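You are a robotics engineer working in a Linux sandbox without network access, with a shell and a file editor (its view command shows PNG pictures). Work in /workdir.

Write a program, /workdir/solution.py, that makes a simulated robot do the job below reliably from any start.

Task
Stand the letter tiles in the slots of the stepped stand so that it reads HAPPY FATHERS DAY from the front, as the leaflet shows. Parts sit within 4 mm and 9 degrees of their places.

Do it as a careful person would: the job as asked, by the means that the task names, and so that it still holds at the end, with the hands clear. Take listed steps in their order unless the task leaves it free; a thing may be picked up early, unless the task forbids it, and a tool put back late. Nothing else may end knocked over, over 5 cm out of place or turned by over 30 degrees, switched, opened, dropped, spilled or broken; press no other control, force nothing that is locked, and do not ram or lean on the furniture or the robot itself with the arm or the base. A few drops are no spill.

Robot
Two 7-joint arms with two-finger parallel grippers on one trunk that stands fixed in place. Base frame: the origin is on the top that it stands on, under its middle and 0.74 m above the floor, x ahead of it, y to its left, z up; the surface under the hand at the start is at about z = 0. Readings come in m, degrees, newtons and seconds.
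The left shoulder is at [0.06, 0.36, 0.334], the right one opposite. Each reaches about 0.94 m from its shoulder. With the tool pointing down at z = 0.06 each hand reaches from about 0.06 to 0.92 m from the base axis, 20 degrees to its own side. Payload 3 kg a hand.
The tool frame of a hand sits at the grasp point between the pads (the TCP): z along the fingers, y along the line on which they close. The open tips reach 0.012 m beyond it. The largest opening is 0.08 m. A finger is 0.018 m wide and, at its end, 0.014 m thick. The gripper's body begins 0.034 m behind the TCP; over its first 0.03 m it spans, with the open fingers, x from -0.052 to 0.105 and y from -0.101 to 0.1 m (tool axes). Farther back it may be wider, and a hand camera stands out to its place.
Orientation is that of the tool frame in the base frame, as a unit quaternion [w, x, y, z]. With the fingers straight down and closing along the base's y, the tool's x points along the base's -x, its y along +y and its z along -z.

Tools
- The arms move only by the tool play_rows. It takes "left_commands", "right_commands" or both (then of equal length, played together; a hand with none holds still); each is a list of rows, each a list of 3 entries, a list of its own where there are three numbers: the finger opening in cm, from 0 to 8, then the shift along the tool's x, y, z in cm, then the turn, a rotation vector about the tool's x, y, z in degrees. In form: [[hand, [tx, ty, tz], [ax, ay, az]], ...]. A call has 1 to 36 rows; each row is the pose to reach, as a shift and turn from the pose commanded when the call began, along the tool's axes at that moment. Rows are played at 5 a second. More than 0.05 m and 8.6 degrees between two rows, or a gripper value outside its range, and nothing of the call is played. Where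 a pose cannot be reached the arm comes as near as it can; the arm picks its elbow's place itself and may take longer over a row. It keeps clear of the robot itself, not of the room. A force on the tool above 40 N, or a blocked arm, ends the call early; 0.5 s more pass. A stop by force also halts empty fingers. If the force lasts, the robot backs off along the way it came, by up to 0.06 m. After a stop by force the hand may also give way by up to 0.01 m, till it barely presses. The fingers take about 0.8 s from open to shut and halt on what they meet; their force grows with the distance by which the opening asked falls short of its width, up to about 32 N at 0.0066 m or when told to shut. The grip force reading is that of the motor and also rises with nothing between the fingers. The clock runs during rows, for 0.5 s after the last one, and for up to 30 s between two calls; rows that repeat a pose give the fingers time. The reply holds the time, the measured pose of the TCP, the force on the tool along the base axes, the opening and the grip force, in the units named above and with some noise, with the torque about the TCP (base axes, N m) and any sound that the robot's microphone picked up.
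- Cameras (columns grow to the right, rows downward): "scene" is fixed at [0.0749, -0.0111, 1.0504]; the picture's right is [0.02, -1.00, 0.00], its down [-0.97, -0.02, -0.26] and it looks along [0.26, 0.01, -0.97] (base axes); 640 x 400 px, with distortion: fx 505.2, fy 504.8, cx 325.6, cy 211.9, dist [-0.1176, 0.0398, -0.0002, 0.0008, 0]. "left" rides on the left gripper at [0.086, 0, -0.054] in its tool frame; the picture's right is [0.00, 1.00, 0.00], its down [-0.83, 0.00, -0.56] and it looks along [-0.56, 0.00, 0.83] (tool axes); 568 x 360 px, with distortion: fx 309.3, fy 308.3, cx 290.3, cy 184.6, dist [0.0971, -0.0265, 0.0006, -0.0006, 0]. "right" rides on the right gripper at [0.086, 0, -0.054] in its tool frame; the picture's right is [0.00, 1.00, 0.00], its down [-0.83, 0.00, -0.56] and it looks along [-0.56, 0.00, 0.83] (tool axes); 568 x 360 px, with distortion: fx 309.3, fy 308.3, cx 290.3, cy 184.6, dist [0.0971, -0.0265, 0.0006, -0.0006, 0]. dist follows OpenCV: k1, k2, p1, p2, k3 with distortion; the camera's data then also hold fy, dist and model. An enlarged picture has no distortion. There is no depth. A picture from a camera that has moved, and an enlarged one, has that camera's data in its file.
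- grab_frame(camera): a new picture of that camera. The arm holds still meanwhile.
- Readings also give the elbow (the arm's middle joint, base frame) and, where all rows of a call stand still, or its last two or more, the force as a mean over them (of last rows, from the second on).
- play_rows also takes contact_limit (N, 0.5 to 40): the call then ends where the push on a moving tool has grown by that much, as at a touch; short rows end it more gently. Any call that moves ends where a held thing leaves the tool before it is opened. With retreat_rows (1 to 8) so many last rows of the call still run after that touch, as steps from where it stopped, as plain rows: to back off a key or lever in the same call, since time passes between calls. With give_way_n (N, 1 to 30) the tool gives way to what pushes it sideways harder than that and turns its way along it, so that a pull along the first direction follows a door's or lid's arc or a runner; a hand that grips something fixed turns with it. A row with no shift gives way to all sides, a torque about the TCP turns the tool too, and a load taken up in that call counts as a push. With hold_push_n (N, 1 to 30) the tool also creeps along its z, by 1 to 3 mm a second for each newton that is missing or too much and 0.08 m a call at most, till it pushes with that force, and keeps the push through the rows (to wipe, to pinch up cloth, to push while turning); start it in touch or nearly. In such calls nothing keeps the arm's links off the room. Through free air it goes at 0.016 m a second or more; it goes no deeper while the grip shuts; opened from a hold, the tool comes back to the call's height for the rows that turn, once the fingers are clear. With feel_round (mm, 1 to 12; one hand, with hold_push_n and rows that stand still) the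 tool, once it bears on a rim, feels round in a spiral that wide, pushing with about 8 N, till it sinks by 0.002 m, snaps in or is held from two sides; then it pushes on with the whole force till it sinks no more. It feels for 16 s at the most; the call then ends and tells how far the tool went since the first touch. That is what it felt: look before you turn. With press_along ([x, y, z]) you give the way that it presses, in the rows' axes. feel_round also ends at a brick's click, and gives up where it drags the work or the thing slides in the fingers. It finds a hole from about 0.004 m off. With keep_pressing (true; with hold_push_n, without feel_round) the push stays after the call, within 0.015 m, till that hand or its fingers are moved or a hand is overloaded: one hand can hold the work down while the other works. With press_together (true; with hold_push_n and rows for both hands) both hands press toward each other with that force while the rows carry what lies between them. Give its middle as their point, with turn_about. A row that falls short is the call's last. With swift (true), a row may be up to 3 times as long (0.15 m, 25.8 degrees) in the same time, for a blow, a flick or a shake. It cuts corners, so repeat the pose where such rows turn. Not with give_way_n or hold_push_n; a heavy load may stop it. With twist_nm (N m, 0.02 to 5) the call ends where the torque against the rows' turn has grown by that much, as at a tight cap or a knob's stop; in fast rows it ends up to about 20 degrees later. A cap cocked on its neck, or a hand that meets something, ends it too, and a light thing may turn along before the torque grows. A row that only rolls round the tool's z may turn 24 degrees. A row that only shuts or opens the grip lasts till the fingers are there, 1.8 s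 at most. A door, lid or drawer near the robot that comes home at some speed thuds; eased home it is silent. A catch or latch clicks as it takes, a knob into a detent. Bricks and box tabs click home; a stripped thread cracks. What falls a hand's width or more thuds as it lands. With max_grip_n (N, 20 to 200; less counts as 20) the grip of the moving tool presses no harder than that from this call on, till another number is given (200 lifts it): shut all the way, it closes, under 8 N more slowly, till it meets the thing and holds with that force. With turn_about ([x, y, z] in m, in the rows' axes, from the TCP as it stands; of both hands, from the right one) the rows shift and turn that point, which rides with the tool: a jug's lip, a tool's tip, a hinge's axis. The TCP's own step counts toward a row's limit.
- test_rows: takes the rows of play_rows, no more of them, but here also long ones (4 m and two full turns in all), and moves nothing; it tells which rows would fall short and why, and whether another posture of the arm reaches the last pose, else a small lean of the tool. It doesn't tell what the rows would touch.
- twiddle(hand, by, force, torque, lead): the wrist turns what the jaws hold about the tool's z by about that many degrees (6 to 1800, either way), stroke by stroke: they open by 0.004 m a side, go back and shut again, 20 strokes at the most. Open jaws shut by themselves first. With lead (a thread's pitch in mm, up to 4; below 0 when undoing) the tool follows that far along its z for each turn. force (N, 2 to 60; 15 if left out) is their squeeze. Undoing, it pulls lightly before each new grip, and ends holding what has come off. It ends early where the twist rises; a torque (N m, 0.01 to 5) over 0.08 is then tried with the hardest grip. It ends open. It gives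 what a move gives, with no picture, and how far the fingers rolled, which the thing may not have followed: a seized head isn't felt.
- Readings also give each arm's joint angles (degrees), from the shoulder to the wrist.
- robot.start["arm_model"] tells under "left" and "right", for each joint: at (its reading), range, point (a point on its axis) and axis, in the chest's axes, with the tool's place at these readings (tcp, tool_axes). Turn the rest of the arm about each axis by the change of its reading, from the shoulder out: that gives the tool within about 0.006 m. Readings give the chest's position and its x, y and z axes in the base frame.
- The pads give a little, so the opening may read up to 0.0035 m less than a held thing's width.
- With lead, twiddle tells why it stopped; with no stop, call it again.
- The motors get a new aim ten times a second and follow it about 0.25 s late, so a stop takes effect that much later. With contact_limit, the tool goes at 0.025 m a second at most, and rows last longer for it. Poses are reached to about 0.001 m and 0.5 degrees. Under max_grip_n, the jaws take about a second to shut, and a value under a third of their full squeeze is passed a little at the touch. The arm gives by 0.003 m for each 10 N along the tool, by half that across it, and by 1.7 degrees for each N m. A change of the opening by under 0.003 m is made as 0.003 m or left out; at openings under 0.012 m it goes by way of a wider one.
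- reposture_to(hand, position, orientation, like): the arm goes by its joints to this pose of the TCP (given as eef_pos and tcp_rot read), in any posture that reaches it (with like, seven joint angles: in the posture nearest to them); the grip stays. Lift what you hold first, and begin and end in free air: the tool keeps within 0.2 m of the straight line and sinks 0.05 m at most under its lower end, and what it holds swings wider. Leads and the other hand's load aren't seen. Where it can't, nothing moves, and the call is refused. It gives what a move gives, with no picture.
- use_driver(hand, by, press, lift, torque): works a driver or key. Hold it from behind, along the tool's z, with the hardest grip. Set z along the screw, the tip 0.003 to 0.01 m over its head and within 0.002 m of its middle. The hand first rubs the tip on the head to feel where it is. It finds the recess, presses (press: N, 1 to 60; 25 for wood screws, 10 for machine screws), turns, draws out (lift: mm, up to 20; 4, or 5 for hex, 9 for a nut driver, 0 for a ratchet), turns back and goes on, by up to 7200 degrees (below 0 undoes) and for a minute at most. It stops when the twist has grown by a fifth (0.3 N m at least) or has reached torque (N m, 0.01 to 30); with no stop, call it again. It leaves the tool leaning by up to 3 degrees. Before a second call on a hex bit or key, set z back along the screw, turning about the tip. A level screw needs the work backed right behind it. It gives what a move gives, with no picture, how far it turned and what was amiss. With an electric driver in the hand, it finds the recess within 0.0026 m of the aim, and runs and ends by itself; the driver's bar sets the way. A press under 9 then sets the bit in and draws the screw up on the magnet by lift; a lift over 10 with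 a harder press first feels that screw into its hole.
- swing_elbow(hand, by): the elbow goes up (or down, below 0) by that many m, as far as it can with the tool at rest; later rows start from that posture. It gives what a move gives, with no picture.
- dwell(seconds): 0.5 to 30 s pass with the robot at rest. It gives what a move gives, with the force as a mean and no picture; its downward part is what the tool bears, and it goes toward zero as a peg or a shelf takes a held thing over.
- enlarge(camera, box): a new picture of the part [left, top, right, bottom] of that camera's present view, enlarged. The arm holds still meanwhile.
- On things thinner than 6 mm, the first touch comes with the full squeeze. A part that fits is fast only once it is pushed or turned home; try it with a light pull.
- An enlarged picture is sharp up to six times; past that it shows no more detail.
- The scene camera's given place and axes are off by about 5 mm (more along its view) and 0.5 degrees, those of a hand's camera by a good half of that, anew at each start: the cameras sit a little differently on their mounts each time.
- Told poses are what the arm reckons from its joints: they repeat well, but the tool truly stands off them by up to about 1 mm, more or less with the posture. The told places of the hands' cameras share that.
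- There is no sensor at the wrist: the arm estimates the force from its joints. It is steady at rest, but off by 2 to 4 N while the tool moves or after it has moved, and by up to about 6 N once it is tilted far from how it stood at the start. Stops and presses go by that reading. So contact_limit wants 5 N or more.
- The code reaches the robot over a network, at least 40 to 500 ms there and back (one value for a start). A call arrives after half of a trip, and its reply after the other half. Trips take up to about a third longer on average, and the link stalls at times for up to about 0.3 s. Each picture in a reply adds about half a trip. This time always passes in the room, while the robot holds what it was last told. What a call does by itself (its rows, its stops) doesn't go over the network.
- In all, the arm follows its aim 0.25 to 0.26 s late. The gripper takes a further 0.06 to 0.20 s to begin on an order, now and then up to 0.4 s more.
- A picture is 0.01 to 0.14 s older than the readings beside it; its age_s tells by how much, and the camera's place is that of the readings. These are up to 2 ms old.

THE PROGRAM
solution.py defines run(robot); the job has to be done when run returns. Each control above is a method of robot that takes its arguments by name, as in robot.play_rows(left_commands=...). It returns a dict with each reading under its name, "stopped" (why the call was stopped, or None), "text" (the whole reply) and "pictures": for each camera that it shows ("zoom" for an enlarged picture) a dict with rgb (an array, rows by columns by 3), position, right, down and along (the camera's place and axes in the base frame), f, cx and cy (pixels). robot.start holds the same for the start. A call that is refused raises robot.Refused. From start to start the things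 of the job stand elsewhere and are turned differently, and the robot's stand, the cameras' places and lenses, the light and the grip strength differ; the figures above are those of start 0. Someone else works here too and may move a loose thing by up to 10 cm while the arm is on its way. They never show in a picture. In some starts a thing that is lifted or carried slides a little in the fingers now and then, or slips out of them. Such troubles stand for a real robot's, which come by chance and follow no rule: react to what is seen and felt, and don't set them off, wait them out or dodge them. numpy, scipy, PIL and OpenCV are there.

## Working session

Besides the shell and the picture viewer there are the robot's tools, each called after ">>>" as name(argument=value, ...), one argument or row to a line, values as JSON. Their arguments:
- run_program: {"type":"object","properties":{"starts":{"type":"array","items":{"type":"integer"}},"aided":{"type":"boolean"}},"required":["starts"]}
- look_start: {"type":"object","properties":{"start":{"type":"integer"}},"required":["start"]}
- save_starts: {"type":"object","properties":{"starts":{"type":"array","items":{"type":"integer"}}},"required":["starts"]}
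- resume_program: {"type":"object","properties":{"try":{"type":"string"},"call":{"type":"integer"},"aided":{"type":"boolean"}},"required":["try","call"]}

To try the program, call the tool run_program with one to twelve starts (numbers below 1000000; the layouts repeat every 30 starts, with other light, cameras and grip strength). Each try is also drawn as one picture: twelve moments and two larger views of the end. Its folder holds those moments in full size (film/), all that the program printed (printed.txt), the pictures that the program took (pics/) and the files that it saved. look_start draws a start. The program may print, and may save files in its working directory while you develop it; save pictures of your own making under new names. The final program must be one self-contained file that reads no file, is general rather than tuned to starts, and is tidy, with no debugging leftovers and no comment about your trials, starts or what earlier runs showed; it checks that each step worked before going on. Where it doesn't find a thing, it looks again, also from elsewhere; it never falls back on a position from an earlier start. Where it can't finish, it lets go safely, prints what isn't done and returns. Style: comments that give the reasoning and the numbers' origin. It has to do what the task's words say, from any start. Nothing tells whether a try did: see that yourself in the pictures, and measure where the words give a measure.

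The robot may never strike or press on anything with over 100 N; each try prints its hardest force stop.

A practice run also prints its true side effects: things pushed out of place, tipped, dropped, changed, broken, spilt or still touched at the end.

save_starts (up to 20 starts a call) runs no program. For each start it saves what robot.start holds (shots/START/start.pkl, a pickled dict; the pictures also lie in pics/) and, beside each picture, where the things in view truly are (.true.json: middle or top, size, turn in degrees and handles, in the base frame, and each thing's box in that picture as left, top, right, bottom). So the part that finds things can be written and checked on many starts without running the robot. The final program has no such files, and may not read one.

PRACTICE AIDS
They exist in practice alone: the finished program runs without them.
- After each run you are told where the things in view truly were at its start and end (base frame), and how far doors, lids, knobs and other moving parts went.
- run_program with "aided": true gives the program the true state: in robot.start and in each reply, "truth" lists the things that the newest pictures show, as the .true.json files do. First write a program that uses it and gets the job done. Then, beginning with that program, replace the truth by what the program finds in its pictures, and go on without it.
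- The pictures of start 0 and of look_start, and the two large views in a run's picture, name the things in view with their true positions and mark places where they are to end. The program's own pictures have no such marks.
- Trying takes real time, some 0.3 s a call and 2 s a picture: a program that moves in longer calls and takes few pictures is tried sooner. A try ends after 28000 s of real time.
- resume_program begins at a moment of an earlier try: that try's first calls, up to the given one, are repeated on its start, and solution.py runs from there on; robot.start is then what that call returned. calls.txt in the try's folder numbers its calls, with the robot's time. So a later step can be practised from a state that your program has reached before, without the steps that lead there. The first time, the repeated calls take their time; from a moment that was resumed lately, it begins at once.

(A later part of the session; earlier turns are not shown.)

```bash
cd /workdir && wc -l src/*.py && cat src/10_head.py src/20_geometry.py src/30_views.py
```

```text
   37 src/10_head.py
  143 src/20_geometry.py
  215 src/30_views.py
  158 src/40_room.py
  202 src/50_tiles.py
   90 src/55_scene.py
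  237 src/60_arm.py
  128 src/70_plan.py
  448 src/80_job.py
 1658 total
"""Stand the letter tiles in the stepped stand so that it reads HAPPY FATHERS DAY.

The hand cameras are first calibrated on the stand. Then, row by row in the leaflet's order, each
tile is found by its colour, checked by its letter, gripped, measured in the fingers together with
its slot, put in under a force limit and looked at again. A tile that no single grip can take to
its slot (it stands too near the robot, or it has slipped and fallen) is first set down on the
free table, and turned upright on the way if need be.

Lengths are in metres. The tile's and the stand's own axes are: x to the reader's right, y away
from the reader, z up. Sizes of things and of the hand were measured with the robot's cameras.
"""
import collections
import contextlib
import functools
import itertools

import cv2
import numpy as np
from scipy import ndimage
from scipy.spatial.transform import Rotation

# ---------------------------------------------------------------------------------- the things

TILE = np.array([0.016, 0.004, 0.022])          # half sizes
WORDS = ("HAPPY", "FATHERS", "DAY")             # top step first, as the leaflet orders them
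STEP_TOP = (0.078, 0.050, 0.022)
STEP_Y = (0.046, 0.0, -0.046)                   # middles of the steps
STEP = np.array([0.147, 0.023])                 # half length and half depth of a step
SLOT_Y = (0.038, -0.008, -0.054)
SLOT = np.array([0.01675, 0.00475])             # half sizes: 0.75 mm of play on each side
SLOT_PITCH = 0.040
SLOT_DEPTH = 0.011
CHAMFER = 0.0014                                # a slot looks dark from this far under the step
RACK = np.array([0.1045, 0.087, 0.007])         # half sizes of the boards that the tiles come in
RACK_FLOOR = 0.005                              # height of the floor of a rack's slots
SHEET = (0.21, 0.297, 28.0)                     # the leaflet (A3): half width, height, degrees of lean

# ------------------------------------------------------------------------------------ geometry

UP = np.array([0.0, 0.0, 1.0])
CORNERS = np.array(list(itertools.product((-1.0, 1.0), repeat=3)))


def pose(rot=np.eye(3), at=(0, 0, 0)):
    """The 4 x 4 pose, or a stack of them, from rotations and places."""
    rot, at = np.asarray(rot, float), np.asarray(at, float)
    out = np.zeros(np.broadcast_shapes(rot.shape[:-2], at.shape[:-1]) + (4, 4))
    out[..., :3, :3], out[..., :3, 3], out[..., 3, 3] = rot, at, 1.0
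    return out


def turn(axis, degrees):
    """The rotation about "x", "y" or "z" by an angle, or a stack of them."""
    way = np.eye(3)["xyz".index(axis)]
    return Rotation.from_rotvec(np.multiply.outer(np.radians(degrees), way)).as_matrix()


def nudge(step):
    """The pose for a shift (first three numbers) and a rotation vector (last three)."""
    return pose(Rotation.from_rotvec(step[..., 3:]).as_matrix(), step[..., :3])


def step_of(frame):
    """The reverse of nudge."""
    return np.r_[frame[:3, 3], Rotation.from_matrix(frame[:3, :3]).as_rotvec()]


def apply(frame, points):
    return points @ np.swapaxes(frame[..., :3, :3], -1, -2) + frame[..., None, :3, 3]


def inverse(frame):
    return np.linalg.inv(frame)


def raised(frame, height):
    return pose(at=np.multiply.outer(height, UP)) @ frame


def difference(a, b):
    """The distance and the angle (degrees) between two poses."""
    angle = Rotation.from_matrix(a[:3, :3].T @ b[:3, :3]).magnitude()
    return np.linalg.norm(a[:3, 3] - b[:3, 3]), np.degrees(angle)


def yaw_of(way):
    return np.degrees(np.arctan2(way[1], way[0]))


def pointing_down(yaw, lean=0.0):
    """Tool axes with the fingers down. At yaw 0 the camera is on the robot's side and looks
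    ahead; a positive lean lifts the camera's side."""
    return turn("z", yaw) @ np.diag([-1.0, 1.0, -1.0]) @ turn("y", lean)


class Boxes:
    """Oriented boxes: all that the program knows of solid things is kept in this form."""

    def __init__(self, frames=(), halves=()):
        self.frames = np.array(frames, float).reshape(-1, 4, 4)
        self.halves = np.array(halves, float).reshape(-1, 3)

    @classmethod
    def spanning(cls, *spans):
        """Boxes along the axes, each given as (x0, x1, y0, y1, z0, z1)."""
        spans = np.array(spans, float).reshape(-1, 3, 2)
        return cls(pose(at=spans.mean(2)), abs(spans[..., 1] - spans[..., 0]) / 2)

    def __add__(self, other):
        return Boxes(np.concatenate([self.frames, other.frames]),
                     np.concatenate([self.halves, other.halves]))

    def moved(self, frame):
        return Boxes(frame @ self.frames, self.halves)

    def corners(self):
        return apply(self.frames, CORNERS * self.halves[:, None]).reshape(-1, 3)

    def distance(self, points):
        """From each point to the nearest box; below 0 inside."""
        best = np.full(points.shape[:-1], np.inf)
        for frame, half in zip(self.frames, self.halves):
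            out = abs((points - frame[:3, 3]) @ frame[:3, :3]) - half
            best = np.minimum(best, np.linalg.norm(np.maximum(out, 0), axis=-1)
                              + np.minimum(out.max(-1), 0))
        return best

    def first_hit(self, eye, points):
        """The share of the way from the eye to each point at which a box is met (inf: none)."""
        best = np.full(points.shape[:-1], np.inf)
        for frame, half in zip(self.frames, self.halves):
            start, way = (eye - frame[:3, 3]) @ frame[:3, :3], (points - eye) @ frame[:3, :3]
            way = np.where(abs(way) < 1e-9, 1e-9, way)
            a, b = (-half - start) / way, (half - start) / way
            enter, leave = np.minimum(a, b).max(-1), np.maximum(a, b).min(-1)
            best = np.where((enter < leave) & (enter > 0), np.minimum(best, enter), best)
        return best

    def gap(self, frames, others, enough=0.02):
        """The least gap to the other boxes, up to `enough`, with these boxes moved to each of
        the frames. The separating axis test gives it; it never overrates a gap."""
        middles, radii = apply(frames, self.frames[:, :3, 3]), np.linalg.norm(self.halves, axis=1)
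        best = np.full(len(frames), enough)
        for frame, half in zip(others.frames, others.halves):
            which, box = np.nonzero(Boxes(frame, half).distance(middles) - radii < best[:, None])
            local = inverse(frame) @ frames[which] @ self.frames[box]
            rot, at = local[:, :3, :3], local[:, :3, 3]
            rough = (abs(at) - (abs(rot) * self.halves[box, None]).sum(2) - half).max(1)
            close = rough < best[which]
            which, box, rot, at, rough = (a[close] for a in (which, box, rot, at, rough))
            own = np.swapaxes(rot, 1, 2)
            crossed = np.cross(own[:, :, None], np.eye(3)).reshape(-1, 9, 3)
            axes = np.concatenate([own, crossed], 1)
            size = np.linalg.norm(axes, axis=2)
            apart = (abs(axes @ at[..., None])[..., 0] - abs(axes) @ half
                     - (abs(axes @ rot) * self.halves[box, None]).sum(2))
            apart = np.where(size > 1e-3, apart / np.maximum(size, 1e-3), -1.0).max(1)
            np.minimum.at(best, which, np.maximum(apart, rough))
        return best


STAND_BOXES = Boxes.spanning(*[(-STEP[0], STEP[0], y - STEP[1], y + STEP[1], 0, top)
                               for y, top in zip(STEP_Y, STEP_TOP)])
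TABLE = Boxes.spanning((-0.3, 0.9, -0.9, 0.9, -0.1, 0))
SLOTS = [(row, place) for row, word in enumerate(WORDS) for place in range(len(word))]


def letter_of(slot):
    return WORDS[slot[0]][slot[1]]


def mouth(slot):
    """The middle of a slot's opening, in the stand's axes."""
    row, place = slot
    return np.array([(place - (len(WORDS[row]) - 1) / 2) * SLOT_PITCH, SLOT_Y[row], STEP_TOP[row]])


def seat(slot):
    """The pose of a tile that is home in the slot, in the stand's axes."""
    return pose(at=mouth(slot) + UP * (TILE[2] - SLOT_DEPTH))

# ------------------------------------------------------------------- pictures and fitting poses


class Camera:
    """What is learnt about one hand camera: its true seat on the hand and its colour cast."""

    def __init__(self):
        self.mount, self.cast = np.eye(4), None


class View:
    """One picture, freed of lens distortion, with the boxes of the hand that took it."""

    def __init__(self, picture, camera, hand):
        self.camera, self.hand = camera, hand
        self.told = pose(np.c_[picture["right"], picture["down"], picture["along"]],
                         picture["position"])
        self.focal = np.array([picture["f"], picture.get("fy", picture["f"])])
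        self.middle = np.array([picture["cx"], picture["cy"]])
        lens = np.eye(3)
        lens[:2, :2], lens[:2, 2] = np.diag(self.focal), self.middle
        self.size = np.array(picture["rgb"].shape[1::-1])
        source = np.dstack(cv2.initUndistortRectifyMap(
            lens, np.array(picture.get("dist", np.zeros(5))), None, lens, tuple(self.size),
            cv2.CV_32FC1))
        self.rgb = cv2.remap(picture["rgb"].astype(np.float32), source, None, cv2.INTER_CUBIC,
                             borderMode=cv2.BORDER_REPLICATE).clip(0, 255)
        self.valid = ((source > 2) & (source < self.size - 3)).all(2).astype(np.float32)
        if camera.cast is None:         # most of its first picture is the grey table
            tones = np.log(blur(self.rgb, 2) + 1).reshape(-1, 3)
            camera.cast = np.median(tones - tones[:, 1:2], 0)

    @property
    def frame(self):
        return self.told @ self.camera.mount

    @property
    def eye(self):
        return self.frame[:3, 3]

    def project(self, points, frame=None):
        frame = self.frame if frame is None else frame
        local = (points - frame[:3, 3]) @ frame[:3, :3]
        return local[..., :2] / np.maximum(local[..., 2:], 1e-3) * self.focal + self.middle

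    def at(self, image, points):
        return sample(image, self.project(points))

    def sees(self, points, solids):
        """Whether points are in the picture, with nothing more than 1 mm in front of them."""
        way = np.linalg.norm(points - self.eye, axis=-1)
        free = (solids + self.hand).first_hit(self.eye, points) * way > way - 0.001
        return free & (self.at(self.valid, points) > 0.99)

    def depth(self, solids):
        """For each pixel, the distance along the camera's axis to the nearest of the solids."""
        frame, depth = self.frame, np.full(self.rgb.shape[:2], np.inf, np.float32)
        for box, half in zip(solids.frames, solids.halves):
            corners = self.project(apply(box, CORNERS * half))
            low = np.clip(corners.min(0), 0, self.size).astype(int)
            high = np.clip(corners.max(0) + 2, 0, self.size).astype(int)
            pixels = np.dstack(np.meshgrid(*map(np.arange, low, high)))
            rays = np.dstack([(pixels - self.middle) / self.focal, np.ones(pixels.shape[:2])])
            part = depth[low[1]:high[1], low[0]:high[0]]
            part[:] = np.minimum(part, Boxes(box, half).first_hit(self.eye, apply(frame, rays)))
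        return depth

    def tones(self):
        """Logarithms of the colours without the cast: their differences don't depend on shade.
        The 10 grey levels that are added keep the noise of dark pixels small."""
        return np.log(blur(self.rgb, 0.7) * np.exp(-self.camera.cast).astype(np.float32) + 10)

    @property
    def hue(self):
        return self.tones[..., ::2] - self.tones[..., 1:2]

    def lines(self):
        """The edges in the picture, each as a vector at twice the angle of its normal, so that
        it doesn't matter which side is brighter. All but the faintest get the length 1."""
        slopes = [cv2.Sobel(blur(self.tones, 0.6), -1, *way) / 8 for way in ((1, 0), (0, 1))]
        doubled = ((slopes[0] + 1j * slopes[1]) ** 2).mean(2)
        doubled /= cv2.dilate(abs(doubled), np.ones((5, 5))) + 0.012 ** 2
        return blur(np.dstack([doubled.real, doubled.imag]) * self.valid[..., None], 0.6) * 1.3


def blur(image, sigma):
    return cv2.GaussianBlur(image.astype(np.float32), (0, 0), sigma)


def ramp(value, low, high):
    return np.clip((value - low) / (high - low), 0, 1)


def sample(image, pixels):
    """The image between its pixels; 0 outside it. OpenCV wants the places as a small table."""
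    flat = np.clip(pixels, -1e4, 1e4).astype(np.float32).reshape(-1, 2)
    table = np.concatenate([flat, np.zeros((2048 - len(flat) % 2048, 2), np.float32)])
    values = cv2.remap(image.astype(np.float32, copy=False), table.reshape(-1, 2048, 2), None,
                       cv2.INTER_LINEAR)
    values = values.reshape((-1,) + image.shape[2:])[:len(flat)]
    return values.reshape(pixels.shape[:-1] + image.shape[2:])


def grid(*axes):
    return np.stack(np.meshgrid(*axes, indexing="ij"), -1).reshape(-1, len(axes))


def stepped(frames, steps):
    """Poses shifted along the base's axes and turned about their own middles."""
    small = nudge(steps)
    return pose(small[..., :3, :3] @ frames[..., :3, :3], frames[..., :3, 3] + steps[..., :3])


def doubts(shifts, degrees, axes=np.eye(3)):
    """How far off a pose may be: six steps, along and about three axes (the columns)."""
    return np.r_[shifts, np.radians(degrees)][:, None] * np.kron(np.eye(2), axes.T)


def level_doubt(shift, degrees):
    """For a thing that can only slide and turn on its support."""
    return doubts((shift, shift, 0), (0, 0, degrees))


def free_doubt(shift, degrees):
    return doubts([shift] * 3, [degrees] * 3)


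def climb(score, seeds, doubt, keep=30, rounds=14):
    """The pose of highest score, and that score. The best seeds each climb on their own by
    random steps that shrink, so that look-alike poses are all followed to their peaks."""
    rng = np.random.default_rng(0)
    values = np.concatenate([score(seeds[i:i + 2000]) for i in range(0, len(seeds), 2000)])
    best = seeds[np.argsort(-values)[:keep]]
    for size in np.geomspace(1, 0.1, rounds):
        steps = rng.normal(size=(len(best), 24, 6)) @ doubt * size
        steps[:, 0] = 0
        tried = stepped(np.repeat(best, 24, 0), steps.reshape(-1, 6))
        values = score(tried).reshape(len(best), 24)
        best = tried[np.arange(len(best)) * 24 + values.argmax(1)]
    return best[values.max(1).argmax()], values.max()


def edge(start, end, count, bright=(0, 0, 0)):
    """Points along an edge. Each comes with the edge's direction, a direction across it (if one
    side is special), and whether that side is known to be the brighter."""
    way = np.subtract(end, start)
    return [np.r_[start + way * t, way / np.linalg.norm(way), bright, np.any(bright)]
            for t in np.linspace(0.1, 0.9, count)]


Trace = collections.namedtuple("Trace", "points pixels normals sides found")


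def trace(view, frame, outline, solids, reach):
    """Look across each visible edge point of a thing at `frame` for the edge in the picture."""
    outline = outline[view.sees(apply(frame, outline[:, :3]), solids)]
    points = apply(frame, outline[:, :3])
    pixels = view.project(points)
    along, aside = (view.project(apply(frame, outline[:, :3] + 1e-3 * way)) - pixels
                    for way in (outline[:, 3:6], outline[:, 6:9]))
    along /= np.linalg.norm(along, axis=1, keepdims=True) + 1e-9
    normals = along[:, ::-1] * [-1, 1]
    sides = np.sign((aside * normals).sum(1))
    distance = np.linalg.norm(points - view.eye, axis=1, keepdims=True)
    span = np.maximum(2, reach * view.focal[0] / distance)
    offsets = np.arange(-span.max(initial=2) - 2, span.max(initial=2) + 2, 0.25)
    across = pixels[:, None] + offsets[:, None] * normals[:, None]
    profile = sum(sample(view.rgb, across + k * along[:, None]) for k in (-1.2, 0, 1.2)) / 3
    slope = 4 * ndimage.gaussian_filter1d(profile, 2.5, axis=1, order=1)
    strength = np.where(outline[:, 9:], sides[:, None] * slope[..., 0],
                        np.linalg.norm(slope, axis=2) / 1.7)
    before, after = np.roll(strength, 1, 1), np.roll(strength, -1, 1)
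    peaks = (strength >= before) & (strength > after) & (abs(offsets) <= span)
    merit = np.where(peaks, strength * np.exp(-(offsets / span) ** 2), 0)
    k = (np.arange(len(points)), merit.argmax(1))
    bend = np.minimum(before[k] - 2 * strength[k] + after[k], -1e-6)
    offset = offsets[k[1]] + 0.25 * np.clip(0.5 * (before[k] - after[k]) / bend, -1, 1)
    # Grain makes slopes of up to about 2 grey levels a pixel.
    return Trace(outline[:, :3], pixels + offset[:, None] * normals, normals, sides, merit[k] > 2)


def adjust(views, traces, frame, doubt, mount_doubt=np.zeros((6, 6))):
    """The pose near `frame`, and the change of the camera's mount, that lay a thing's edges on
    the traced ones; also the share of its edge points that then lie within a pixel. Blur makes
    an outline swell or shrink by some 0.3 pixels; that is fitted too, or it would pass for depth."""
    def misses(x):
        thing, mount = stepped(frame, x[:6] @ doubt), nudge(x[6:12] @ mount_doubt)
        return np.concatenate([
            ((view.project(apply(thing, t.points), view.frame @ mount) - t.pixels)
             * t.normals).sum(1) + 0.3 * x[12] * t.sides for view, t in zip(views, traces)])

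    free = np.r_[doubt.any(1), mount_doubt.any(1), True]
    found, x = np.concatenate([t.found for t in traces]), np.zeros(13)
    for tolerance in (16, 4, 2, 1, 0.5, 0.5):       # pixels; larger misses count less and less
        miss = misses(x)
        slopes = np.stack([(misses(x + 0.01 * e) - miss) * 100 if used else 0 * miss
                           for e, used in zip(np.eye(13), free)], 1)
        weighted = slopes.T * found / (tolerance ** 2 + miss ** 2)
        x -= np.linalg.solve(weighted @ slopes + np.eye(13), weighted @ miss + x)
    share = (found & (abs(misses(x)) < 1)).sum() / max(len(found), 20)
    return stepped(frame, x[:6] @ doubt), nudge(x[6:12] @ mount_doubt), share


def fit(views, outline, frame, doubt, solids, reaches=(0.003, 0.0015, 0.001), prior=None):
    """Refine a pose on the pictures' edges. `outline` gives the edges that an eye can see,
    `solids` what may hide them. What the edges leave open is taken from the prior pose."""
    prior = frame if prior is None else prior
    for reach in reaches:
        traces = [trace(view, frame, outline(apply(inverse(frame), view.eye[None])[0]),
                        solids(frame), reach) for view in views]
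        frame, _, share = adjust(views, traces, prior, doubt)
    return frame, share, traces
```

```bash
cd /workdir && cat src/40_room.py src/50_tiles.py
```

```text
# ------------------------------------------------------------- finding the stand and the others

# The paints as log(red / green) and log(blue / green); then the table, and wood in light and shade.
PAINTS = dict(H=(0.88, -0.08), A=(0.16, -0.95), P=(-0.3, 0.47), Y=(-0.55, -0.48), F=(0.33, 0.53),
              T=(0.66, -0.6), E=(-0.7, 0.02), R=(0.54, 0.2))
GROUNDS = ((0.0, 0.0), (0.19, -0.27), (0.3, -0.42), (0.42, -0.55))


def painted(view, letter):
    """From 0 to 1, how much nearer each pixel is to that letter's paint than to other hues."""
    near = [np.exp(-((view.hue - np.float32(hue)) ** 2).sum(2) / 0.04) + 1e-30
            for hue in (PAINTS[letter], *PAINTS.values(), *GROUNDS)]
    return near[0] / sum(near[1:])


def seated(slots):
    return Boxes([seat(slot) for slot in slots], [TILE] * len(slots))


def stand_edges(empty):
    """The rims of the empty slots and the edges of the steps."""
    edges, (x, y) = [], SLOT
    for slot, s in itertools.product(empty, (-1, 1)):
        rim = mouth(slot) - UP * CHAMFER
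        edges += edge(rim + (-x, s * y, 0), rim + (x, s * y, 0), 7, (0, s, 0))
        edges += edge(rim + (s * x, -0.6 * y, 0), rim + (s * x, 0.6 * y, 0), 3, (s, 0, 0))
    for y, top in zip(STEP_Y, STEP_TOP):
        front = y - STEP[1]
        edges += edge((-STEP[0], front, top), (STEP[0], front, top), 20)
        for x in (-STEP[0], STEP[0]):
            edges += edge((x, front, top), (x, y + STEP[1] / 2, top), 6)
    back = STEP_Y[0] + STEP[1]
    return np.array(edges + edge((-STEP[0], back, STEP_TOP[0]), (STEP[0], back, STEP_TOP[0]), 20))


def fit_stand(view, guess, doubt, others, filled):
    """The stand's pose near a guess, the share of its edges that agree, and their traces."""
    edges = stand_edges([slot for slot in SLOTS if slot not in filled])

    def outline(eye):       # a slot's wall that squarely faces the eye may be as bright as the step
        way = eye - edges[:, :3]
        return edges[-(way * edges[:, 6:9]).sum(1) < 1.5 * way[:, 2]]

    def solids(frame):      # lowered under the slots' rims, which they would hide otherwise
        return STAND_BOXES.moved(raised(frame, -CHAMFER)) + seated(filled).moved(frame) + others

    return fit([view], outline, guess, doubt, solids)


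def wood(view):
    """+1 where the picture has the hue of the stand and the racks, -1 elsewhere."""
    red, green, blue = np.moveaxis(view.tones, 2, 0)
    warmth = red - blue
    return 2 * ramp(warmth, 0.15, 0.3) * ramp(abs(red - green - 0.42 * warmth), 0.2, 0.12) - 1


def levelled(frame):
    return pose(turn("z", yaw_of(frame[:3, 0])), frame[:3, 3] * [1, 1, 0])


def level_poses(xs, ys, yaws, z=0.0):
    places = grid(xs, ys, yaws)
    return pose(turn("z", places[:, 2]), np.c_[places[:, :2], np.full(len(places), z)])


def find_stand(view, filled, others, near=None):
    """The stand is where three steps of wood have dark marks at the empty slots and paint over
    the filled ones: anywhere before the robot, or within a centimetre or so of a guess."""
    free = view.valid * np.isinf(view.depth(others + view.hand))
    is_wood = blur(wood(view), 1.5) * free
    width = int(0.016 * view.focal[0] / view.eye[2]) * 2 + 1
    dark = cv2.morphologyEx(view.tones[..., 0], cv2.MORPH_BLACKHAT, np.ones((width, width)))
    dark = blur(ramp(dark, 0.05, 0.4) * (is_wood > -0.5) * free, 1.0)
    tops = np.concatenate([grid(np.linspace(-0.14, 0.14, 8), [y - 0.018, y + 0.008], [top])
                           for y, top in zip(STEP_Y, STEP_TOP)])
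    ends = grid((-0.012, 0.012), [0], [0])
    marks = [(dark, mouth(slot) + ends - UP * CHAMFER) for slot in SLOTS if slot not in filled]
    marks += [(blur(painted(view, letter_of(slot)) * free, 1.5), mouth(slot) + ends + UP * 0.03)
              for slot in filled if letter_of(slot) in PAINTS]

    def score(frames):
        return view.at(is_wood - dark, apply(frames, tops)).mean(1) + np.mean(
            [view.at(image, apply(frames, points)) for image, points in marks], (0, 2))

    if near is None:
        seeds = level_poses(np.arange(0.1, 0.6, 0.008), np.arange(-0.32, 0.32, 0.008),
                            np.arange(0, 360, 6))
    else:
        seeds = np.repeat(levelled(near)[None], 8, 0)
    return climb(score, seeds, level_doubt(0.006, 3), keep=60)[0]


def find_racks(view, stand):
    """The two boards: rectangles of wood, with none round them, apart from the stand."""
    known = STAND_BOXES.moved(stand) + view.hand
    racks = Boxes()
    inside = grid(np.linspace(-0.97, 0.97, 9), np.linspace(-0.97, 0.97, 9), [1.0])
    rim = inside[abs(inside[:, :2]).max(1) > 0.9] * [1.07, 1.07, 1]
    for _ in range(2):
        is_wood = blur(wood(view) * view.valid * np.isinf(view.depth(known + racks)), 1.5)

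        def score(frames):
            return (view.at(is_wood, apply(frames, inside * RACK)).mean(1)
                    - 0.5 * view.at(is_wood, apply(frames, rim * RACK)).mean(1))

        seeds = level_poses(np.arange(0.15, 0.6, 0.02), np.arange(-0.5, 0.5, 0.02),
                            np.arange(0, 180, 15), RACK[2])
        frame, value = climb(score, seeds, level_doubt(0.01, 5), keep=10, rounds=20)
        if value > 0.5:
            racks += Boxes(frame, RACK)
    return racks


def busy(view):
    """From 0 on smooth surfaces and soft shadows to 1 at print and edges."""
    light = view.tones.mean(2)
    return ramp(abs(blur(light, 0.7) - blur(light, 2.5)), 0.025, 0.06)


def find_leaflet(views, known):
    """The leaflet is a leaning sheet full of print, with a white margin that is brighter than
    the table beside it. None if its edges aren't found."""
    half, height, lean = SHEET
    outline = np.array(edge((-1.2 * half, 0, 0), (1.2 * half, 0, 0), 30, (0, 0, 1))
                       + edge((-half, 0, 0), (-half, 0, 0.6 * height), 12, (1, 0, 0))
                       + edge((half, 0, 0), (half, 0, 0.6 * height), 12, (-1, 0, 0)))
    printed = grid(np.linspace(-0.19, 0.19, 12), [0], np.linspace(0.02, 0.2, 5))
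    maps = []
    for view in views:
        free = view.valid * cv2.erode(np.isinf(view.depth(known + view.hand)) * 1.0, np.ones((7, 7)))
        maps.append((view, np.dstack([view.tones.mean(2), free]),
                     cv2.morphologyEx(busy(view), cv2.MORPH_CLOSE, np.ones((25, 25))) * free))

    def score(frames):
        total = 0
        for view, light, is_print in maps:
            paper, table = (view.at(light, apply(frames, outline[:, :3] + way * outline[:, 6:9]))
                            for way in (0.004, -0.005))
            step = np.clip((paper - table)[..., 0], -0.1, 0.25) * (paper[..., 1] * table[..., 1] > 0.99)
            total += 4 * step.mean(1) + view.at(is_print, apply(frames, printed)).mean(1)
        return total

    seeds = level_poses(np.arange(0.35, 0.7, 0.007), np.arange(-0.3, 0.3, 0.014),
                        np.arange(-130, -45, 4)) @ pose(turn("x", -lean))
    rough, _ = climb(score, seeds, level_doubt(0.008, 3), rounds=20)
    frame, share, _ = fit(views, lambda eye: outline, rough, level_doubt(0.005, 2),
                          lambda frame: known, reaches=(0.004, 0.003))
    sheet = Boxes.spanning((-half, half, 0, 0.004, 0, height))
    return sheet.moved(frame) if share > 0.4 else None


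def bare_spots(view, known, across):
    """Places on the table, between two values of y, with nothing but smooth grey within 2 cm."""
    grey = (np.ptp(view.tones, axis=2) < 0.25) & (busy(view) < 0.5) & np.isinf(view.depth(known))
    spots = grid(np.arange(0.16, 0.6, 0.02), np.arange(*across, 0.02), [0.0])
    round_about = grid(*[np.linspace(-0.02, 0.02, 7)] * 2, [0.0])
    return spots[view.at(grey * view.valid, spots[:, None] + round_about).mean(1) > 0.98]

# ------------------------------------------------------------------------------ finding the tiles

DARK_INK = "AD"
FLIPS = pose(np.array([np.diag(d) for d in ((1, 1, 1), (-1, -1, 1), (-1, 1, -1), (1, -1, -1))]))
RESTING = pose(np.array([np.eye(3), turn("x", 180), turn("y", 90), turn("y", -90),
                         turn("x", 90), turn("x", -90)]))


def face_points(axis, counts):
    """The middles of a grid of patches on the tile's face across that axis, on its + side."""
    return grid(*[[1.0] if k == axis else (np.arange(n) + 0.5) / n * 2 - 1
                  for k, n in enumerate(counts)]) * TILE


FACES = [face_points(axis, (8, 2, 10)) for axis in range(3)]
# The tile's edges are rounded. These points lie on the middles of the roundings.
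ROUNDING = 0.001
TILE_EDGES = np.array([
    point for k in range(3)
    for corner in CORNERS[CORNERS[:, k] > 0] * (TILE - ROUNDING * (1 - np.sqrt(0.5)))
    for point in edge(corner, corner * (1 - 2 * np.eye(3)[k]), 3 if k == 1 else 10)])
INK_POINTS = grid(np.arange(0.018, -0.009, -0.002), [-TILE[1]],
                  np.arange(-0.012, 0.013, 0.002))[:, ::-1]


def showing(eyes):
    """Which of the tile's edge points each eye sees. An edge between two faces is left out where
    one of them is seen at a grazing angle, as it would be mistaken for the outline next to it."""
    facing = ((eyes[:, None] - TILE_EDGES[:, :3]) * np.sign(TILE_EDGES[:, :3])
              / np.linalg.norm(eyes, axis=1)[:, None, None])
    facing = facing[:, TILE_EDGES[:, 3:6] == 0].reshape(len(eyes), -1, 2)
    return (facing.max(2) > 0) & ((facing.min(2) < 0) | (facing.min(2) > 0.25))


def tile_outline(eye):
    """The edge points that an eye sees. The outline lies where its rays graze the roundings."""
    edges = TILE_EDGES[showing(eye[None])[0]]
    middle = np.sign(edges[:, :3]) * (edges[:, 3:6] == 0) * np.sqrt(0.5)
    graze = np.cross(edges[:, 3:6], eye - edges[:, :3])
    graze *= (np.sign((graze * middle).sum(1)) / np.linalg.norm(graze, axis=1))[:, None]
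    outer = (graze * middle).min(1, keepdims=True) >= 0
    edges[:, :3] += ROUNDING * (graze - middle) * outer
    edges[:, 6:9] = graze * outer
    return edges


@functools.cache
def glyph(letter):
    """How bright the letter makes a tile's face at the INK_POINTS. It is drawn in plain strokes
    at a pixel a millimetre: 20 mm high, 18 mm wide, and 5 mm above the face's middle."""
    page = np.zeros((200, 200), np.uint8)
    cv2.putText(page, letter, (30, 160), cv2.FONT_HERSHEY_SIMPLEX, 5, 255, 22)
    x, y, width, height = cv2.boundingRect(page)
    ink = cv2.resize(page[y:y + height, x:x + width], (18, 20), interpolation=cv2.INTER_AREA)
    face = blur(np.pad(ink, ((7, 17), (7, 7))) * (-1.0 if letter in DARK_INK else 1.0), 1.2)
    return sample(face, INK_POINTS[:, ::2] * (1000, -1000) + (15.5, 21.5))


def likeness(light, seen, letter):
    """How well the brightness at the INK_POINTS that are seen shows the letter, as a correlation:
    0.65 or more for the right one, 0.4 at most for one that is upside down."""
    weights = seen / (seen.sum(-1, keepdims=True) + 1e-9)
    light, ink = (a - (a * weights).sum(-1, keepdims=True) for a in (light, glyph(letter)))
    spread = [np.sqrt((a * a * weights).sum(-1)) + 1e-9 for a in (light, ink)]
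    # A letter makes the logarithm of the brightness vary by 0.15 or more; shading makes far less.
    return (light * ink * weights).sum(-1) / spread[0] / spread[1] * ramp(spread[0], 0.05, 0.1)


def read_face(view, frame, letter, solids):
    """The likeness of a tile's front at this pose to the letter; None if the view misses it."""
    points, way = apply(frame, INK_POINTS), view.eye - frame[:3, 3]
    seen, ink = view.sees(points, solids), glyph(letter)
    if -way @ frame[:3, 1] < 0.25 * np.linalg.norm(way) or ink[seen].sum() / ink.sum() < 0.8:
        return None
    return likeness(view.at(view.tones.mean(2), points), seen, letter)


class Evidence:
    """What one view says about where a tile of one letter is. Its image tells for each pixel
    how much it looks like the tile's paint, from -1 to 1."""

    def __init__(self, view, letter, room, distance):
        self.view, self.letter, self.light = view, letter, view.tones.mean(2)
        self.millimetre = 0.001 * view.focal[0] / distance
        self.depth = np.minimum(view.depth(room.solids() + TABLE), 10)
        paint = self.paint(letter, room).astype(np.float32)
        stroke = cv2.getStructuringElement(cv2.MORPH_ELLIPSE, (int(3 * self.millimetre) * 2 + 1,) * 2)
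        paint = cv2.morphologyEx(paint, cv2.MORPH_CLOSE, stroke)     # paints the letter over
        # Tiles that are known already, and the fingers, speak neither for nor against a pose;
        # nor do the leaflet's paper and the letters of the others for a white tile.
        known = view.hand + room.tile_boxes(letter)
        if letter == "D":
            known += room.leaflet + room.tile_boxes()
        self.image = blur((2 * paint - 1) * view.valid * np.isinf(view.depth(known)), 0.7)
        self.depth = np.minimum(self.depth, view.depth(view.hand) + 0.003)

    def paint(self, letter, room):
        if letter in PAINTS:
            return painted(self.view, letter)
        # Black and white have no hue. They stand out by brightness from what is round them,
        # and black reflects under a third of what the brighter parts of a picture do.
        tint, level = np.linalg.norm(self.view.hue, axis=2), self.view.tones.max(2)
        light = level - cv2.medianBlur((level * 40).astype(np.uint8), 151) / 40
        if letter == "S":
            return ramp(tint, 0.36, 0.24) * np.maximum(
                ramp(light, -0.45, -0.7), ramp(level - np.percentile(level, 90), -1.0, -1.3))
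        # Wood throws half its tint on a white face. On the table, the shaded side of a white
        # tile is as grey as the table, so grey counts as undecided there.
        on_wood = cv2.erode(np.isfinite(self.view.depth(room.woodwork())) * 1.0, np.ones((5, 5)))
        wood_tint = np.median(tint[on_wood > 0]) if on_wood.sum() > 5000 else 0.33
        return (ramp(tint / wood_tint, 0.8, 0.55) * ramp(light, -0.65, -0.45)
                * (0.45 + 0.55 * np.maximum(on_wood, ramp(light, 0.08, 0.18))))

    def spots(self):
        """The evidence without specks, and without areas far larger than a tile. Smeared over
        35 mm, a tile's own evidence comes to 0.2 at most."""
        large = blur(np.maximum(self.image, 0), 35 * self.millimetre)
        return np.minimum(blur(self.image, 1.5 * self.millimetre), ramp(large, 0.4, 0.25))

    def at(self, points, image):
        """An image's values at points, and whether these are in open view."""
        pixels = self.view.project(points)
        depth = (points - self.view.eye) @ self.view.frame[:3, 2]
        seen = ramp(sample(self.depth, pixels) - depth, -0.003, -0.001)
        return sample(image, pixels), seen

    def cover(self, frames):
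        """The evidence summed over the outline of a tile at each pose, and the area of that."""
        eye = apply(inverse(frames), self.view.eye[None])[:, 0]
        total, area = 0, 0
        for axis, face in enumerate(FACES):
            points = face * np.where(np.arange(3) == axis, np.sign(eye), 1)[:, None]
            patch = (4 * TILE.prod() / TILE[axis] / len(face)
                     * np.maximum(abs(eye[:, axis]) - TILE[axis], 0) / np.linalg.norm(eye, axis=1))
            value, seen = self.at(apply(frames, points), self.image)
            total, area = total + patch * (value * seen).sum(1), area + patch * seen.sum(1)
        return total, area

    def score(self, frames):
        """Paint, edges and letter, each scaled to about 1 for a tile in full view. Paint draws
        a pose in from afar; the others place the black and the white tile on grounds like them."""
        eyes = apply(inverse(frames), self.view.eye[None])[:, 0]
        points = apply(frames, TILE_EDGES[:, :3])
        along = (self.view.project(apply(frames, TILE_EDGES[:, :3] + 0.002 * TILE_EDGES[:, 3:6]))
                 - self.view.project(points)) @ (1, 1j)
        lines, seen = self.at(points, self.view.lines)
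        agree = -(lines @ (1, -1j) * along ** 2).real / (abs(along) + 1e-9)
        edges = (agree * seen * showing(eyes)).sum(1) / (100 * self.millimetre)
        light, seen = self.at(apply(frames, INK_POINTS), self.light)
        facing = ramp(-eyes[:, 1] / np.linalg.norm(eyes, axis=1), 0.1, 0.3)
        letter = likeness(light, seen, self.letter) * seen.mean(1) * facing
        return self.cover(frames)[0] / 0.001 + edges + letter


def match_tile(evidence, seeds, doubt, room, prior=None):
    """Fit a tile roughly to the evidence and then finely to the edges. Gives its pose and a grade: the share of
    its edges that are found, lessened where its inside has the wrong colour."""
    def score(frames):
        return sum(e.score(frames) for e in evidence)

    def solids(frame):
        return room.solids() + TABLE

    views = [e.view for e in evidence]
    rough, _ = climb(score, seeds, doubt, keep=min(len(seeds), 24))
    frame, share, _ = fit(views, tile_outline, rough, doubt, solids, (0.002, 0.001, 0.001), prior)
    total, area = np.sum([e.cover(frame[None]) for e in evidence], 0)[:, 0]
    return frame, share * ramp(total / max(area, 2e-4), -0.3, 0.2)


def search_tiles(views, letter, count, room, cells, liking=1.0, least=0.5, in_rack=False):
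    """Up to `count` tiles of that letter that aren't known yet. The cells of space that have
    the tile's colour in the views that see them are tried in turn, the best liked first."""
    evidence = [Evidence(view, letter, room, view.eye[2]) for view in views]
    value, seen = np.stack([e.at(cells, e.spots()) for e in evidence], 1)
    votes = np.maximum((value * seen).sum(0) / (seen.sum(0) + 1), 0) * liking
    rng, found = np.random.default_rng(0), []
    for _ in range(count + 4):
        place = cells[votes.argmax()]
        if votes.max() < 0.03 or sum(grade > 0.75 for _, grade in found) == count:
            break
        near = sorted(evidence, key=lambda e: np.linalg.norm(e.view.eye - place))
        near = [e for e in near if e.view.at(e.view.valid, place[None])[0] > 0.5][:3]
        places = place + rng.normal(size=(3000, 3)) * 0.009
        spins = turn("z", rng.uniform(0, 180, len(places)))
        if in_rack:
            seeds = pose(spins, places * [1, 1, 0] + UP * (RACK_FLOOR + TILE[2]))
        else:
            seeds = room.laid_down(pose(spins, places) @ RESTING[rng.integers(6, size=len(places))])
        frame, grade = match_tile(near, seeds, level_doubt(0.003, 10), room)
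        if not in_rack:
            # It may also lean on something. That is believed only if it fits clearly better.
            seeds = pose(Rotation.random(len(places), random_state=0).as_matrix(), places)
            leaning = match_tile(near, np.r_[frame[None], seeds], free_doubt(0.004, 12), room)
            if leaning[1] > grade + 0.1:
                frame, grade = leaning
        votes[np.linalg.norm((cells - place) * [1, 1, 0.5], axis=1) < 0.015] = 0
        if grade > least and all(difference(frame, other)[0] > 0.02 for other, _ in found):
            found.append((frame, grade))
            votes[Boxes(frame, TILE).distance(cells) < 0.012] = 0
    return sorted(found, key=lambda f: -f[1])[:count]
```

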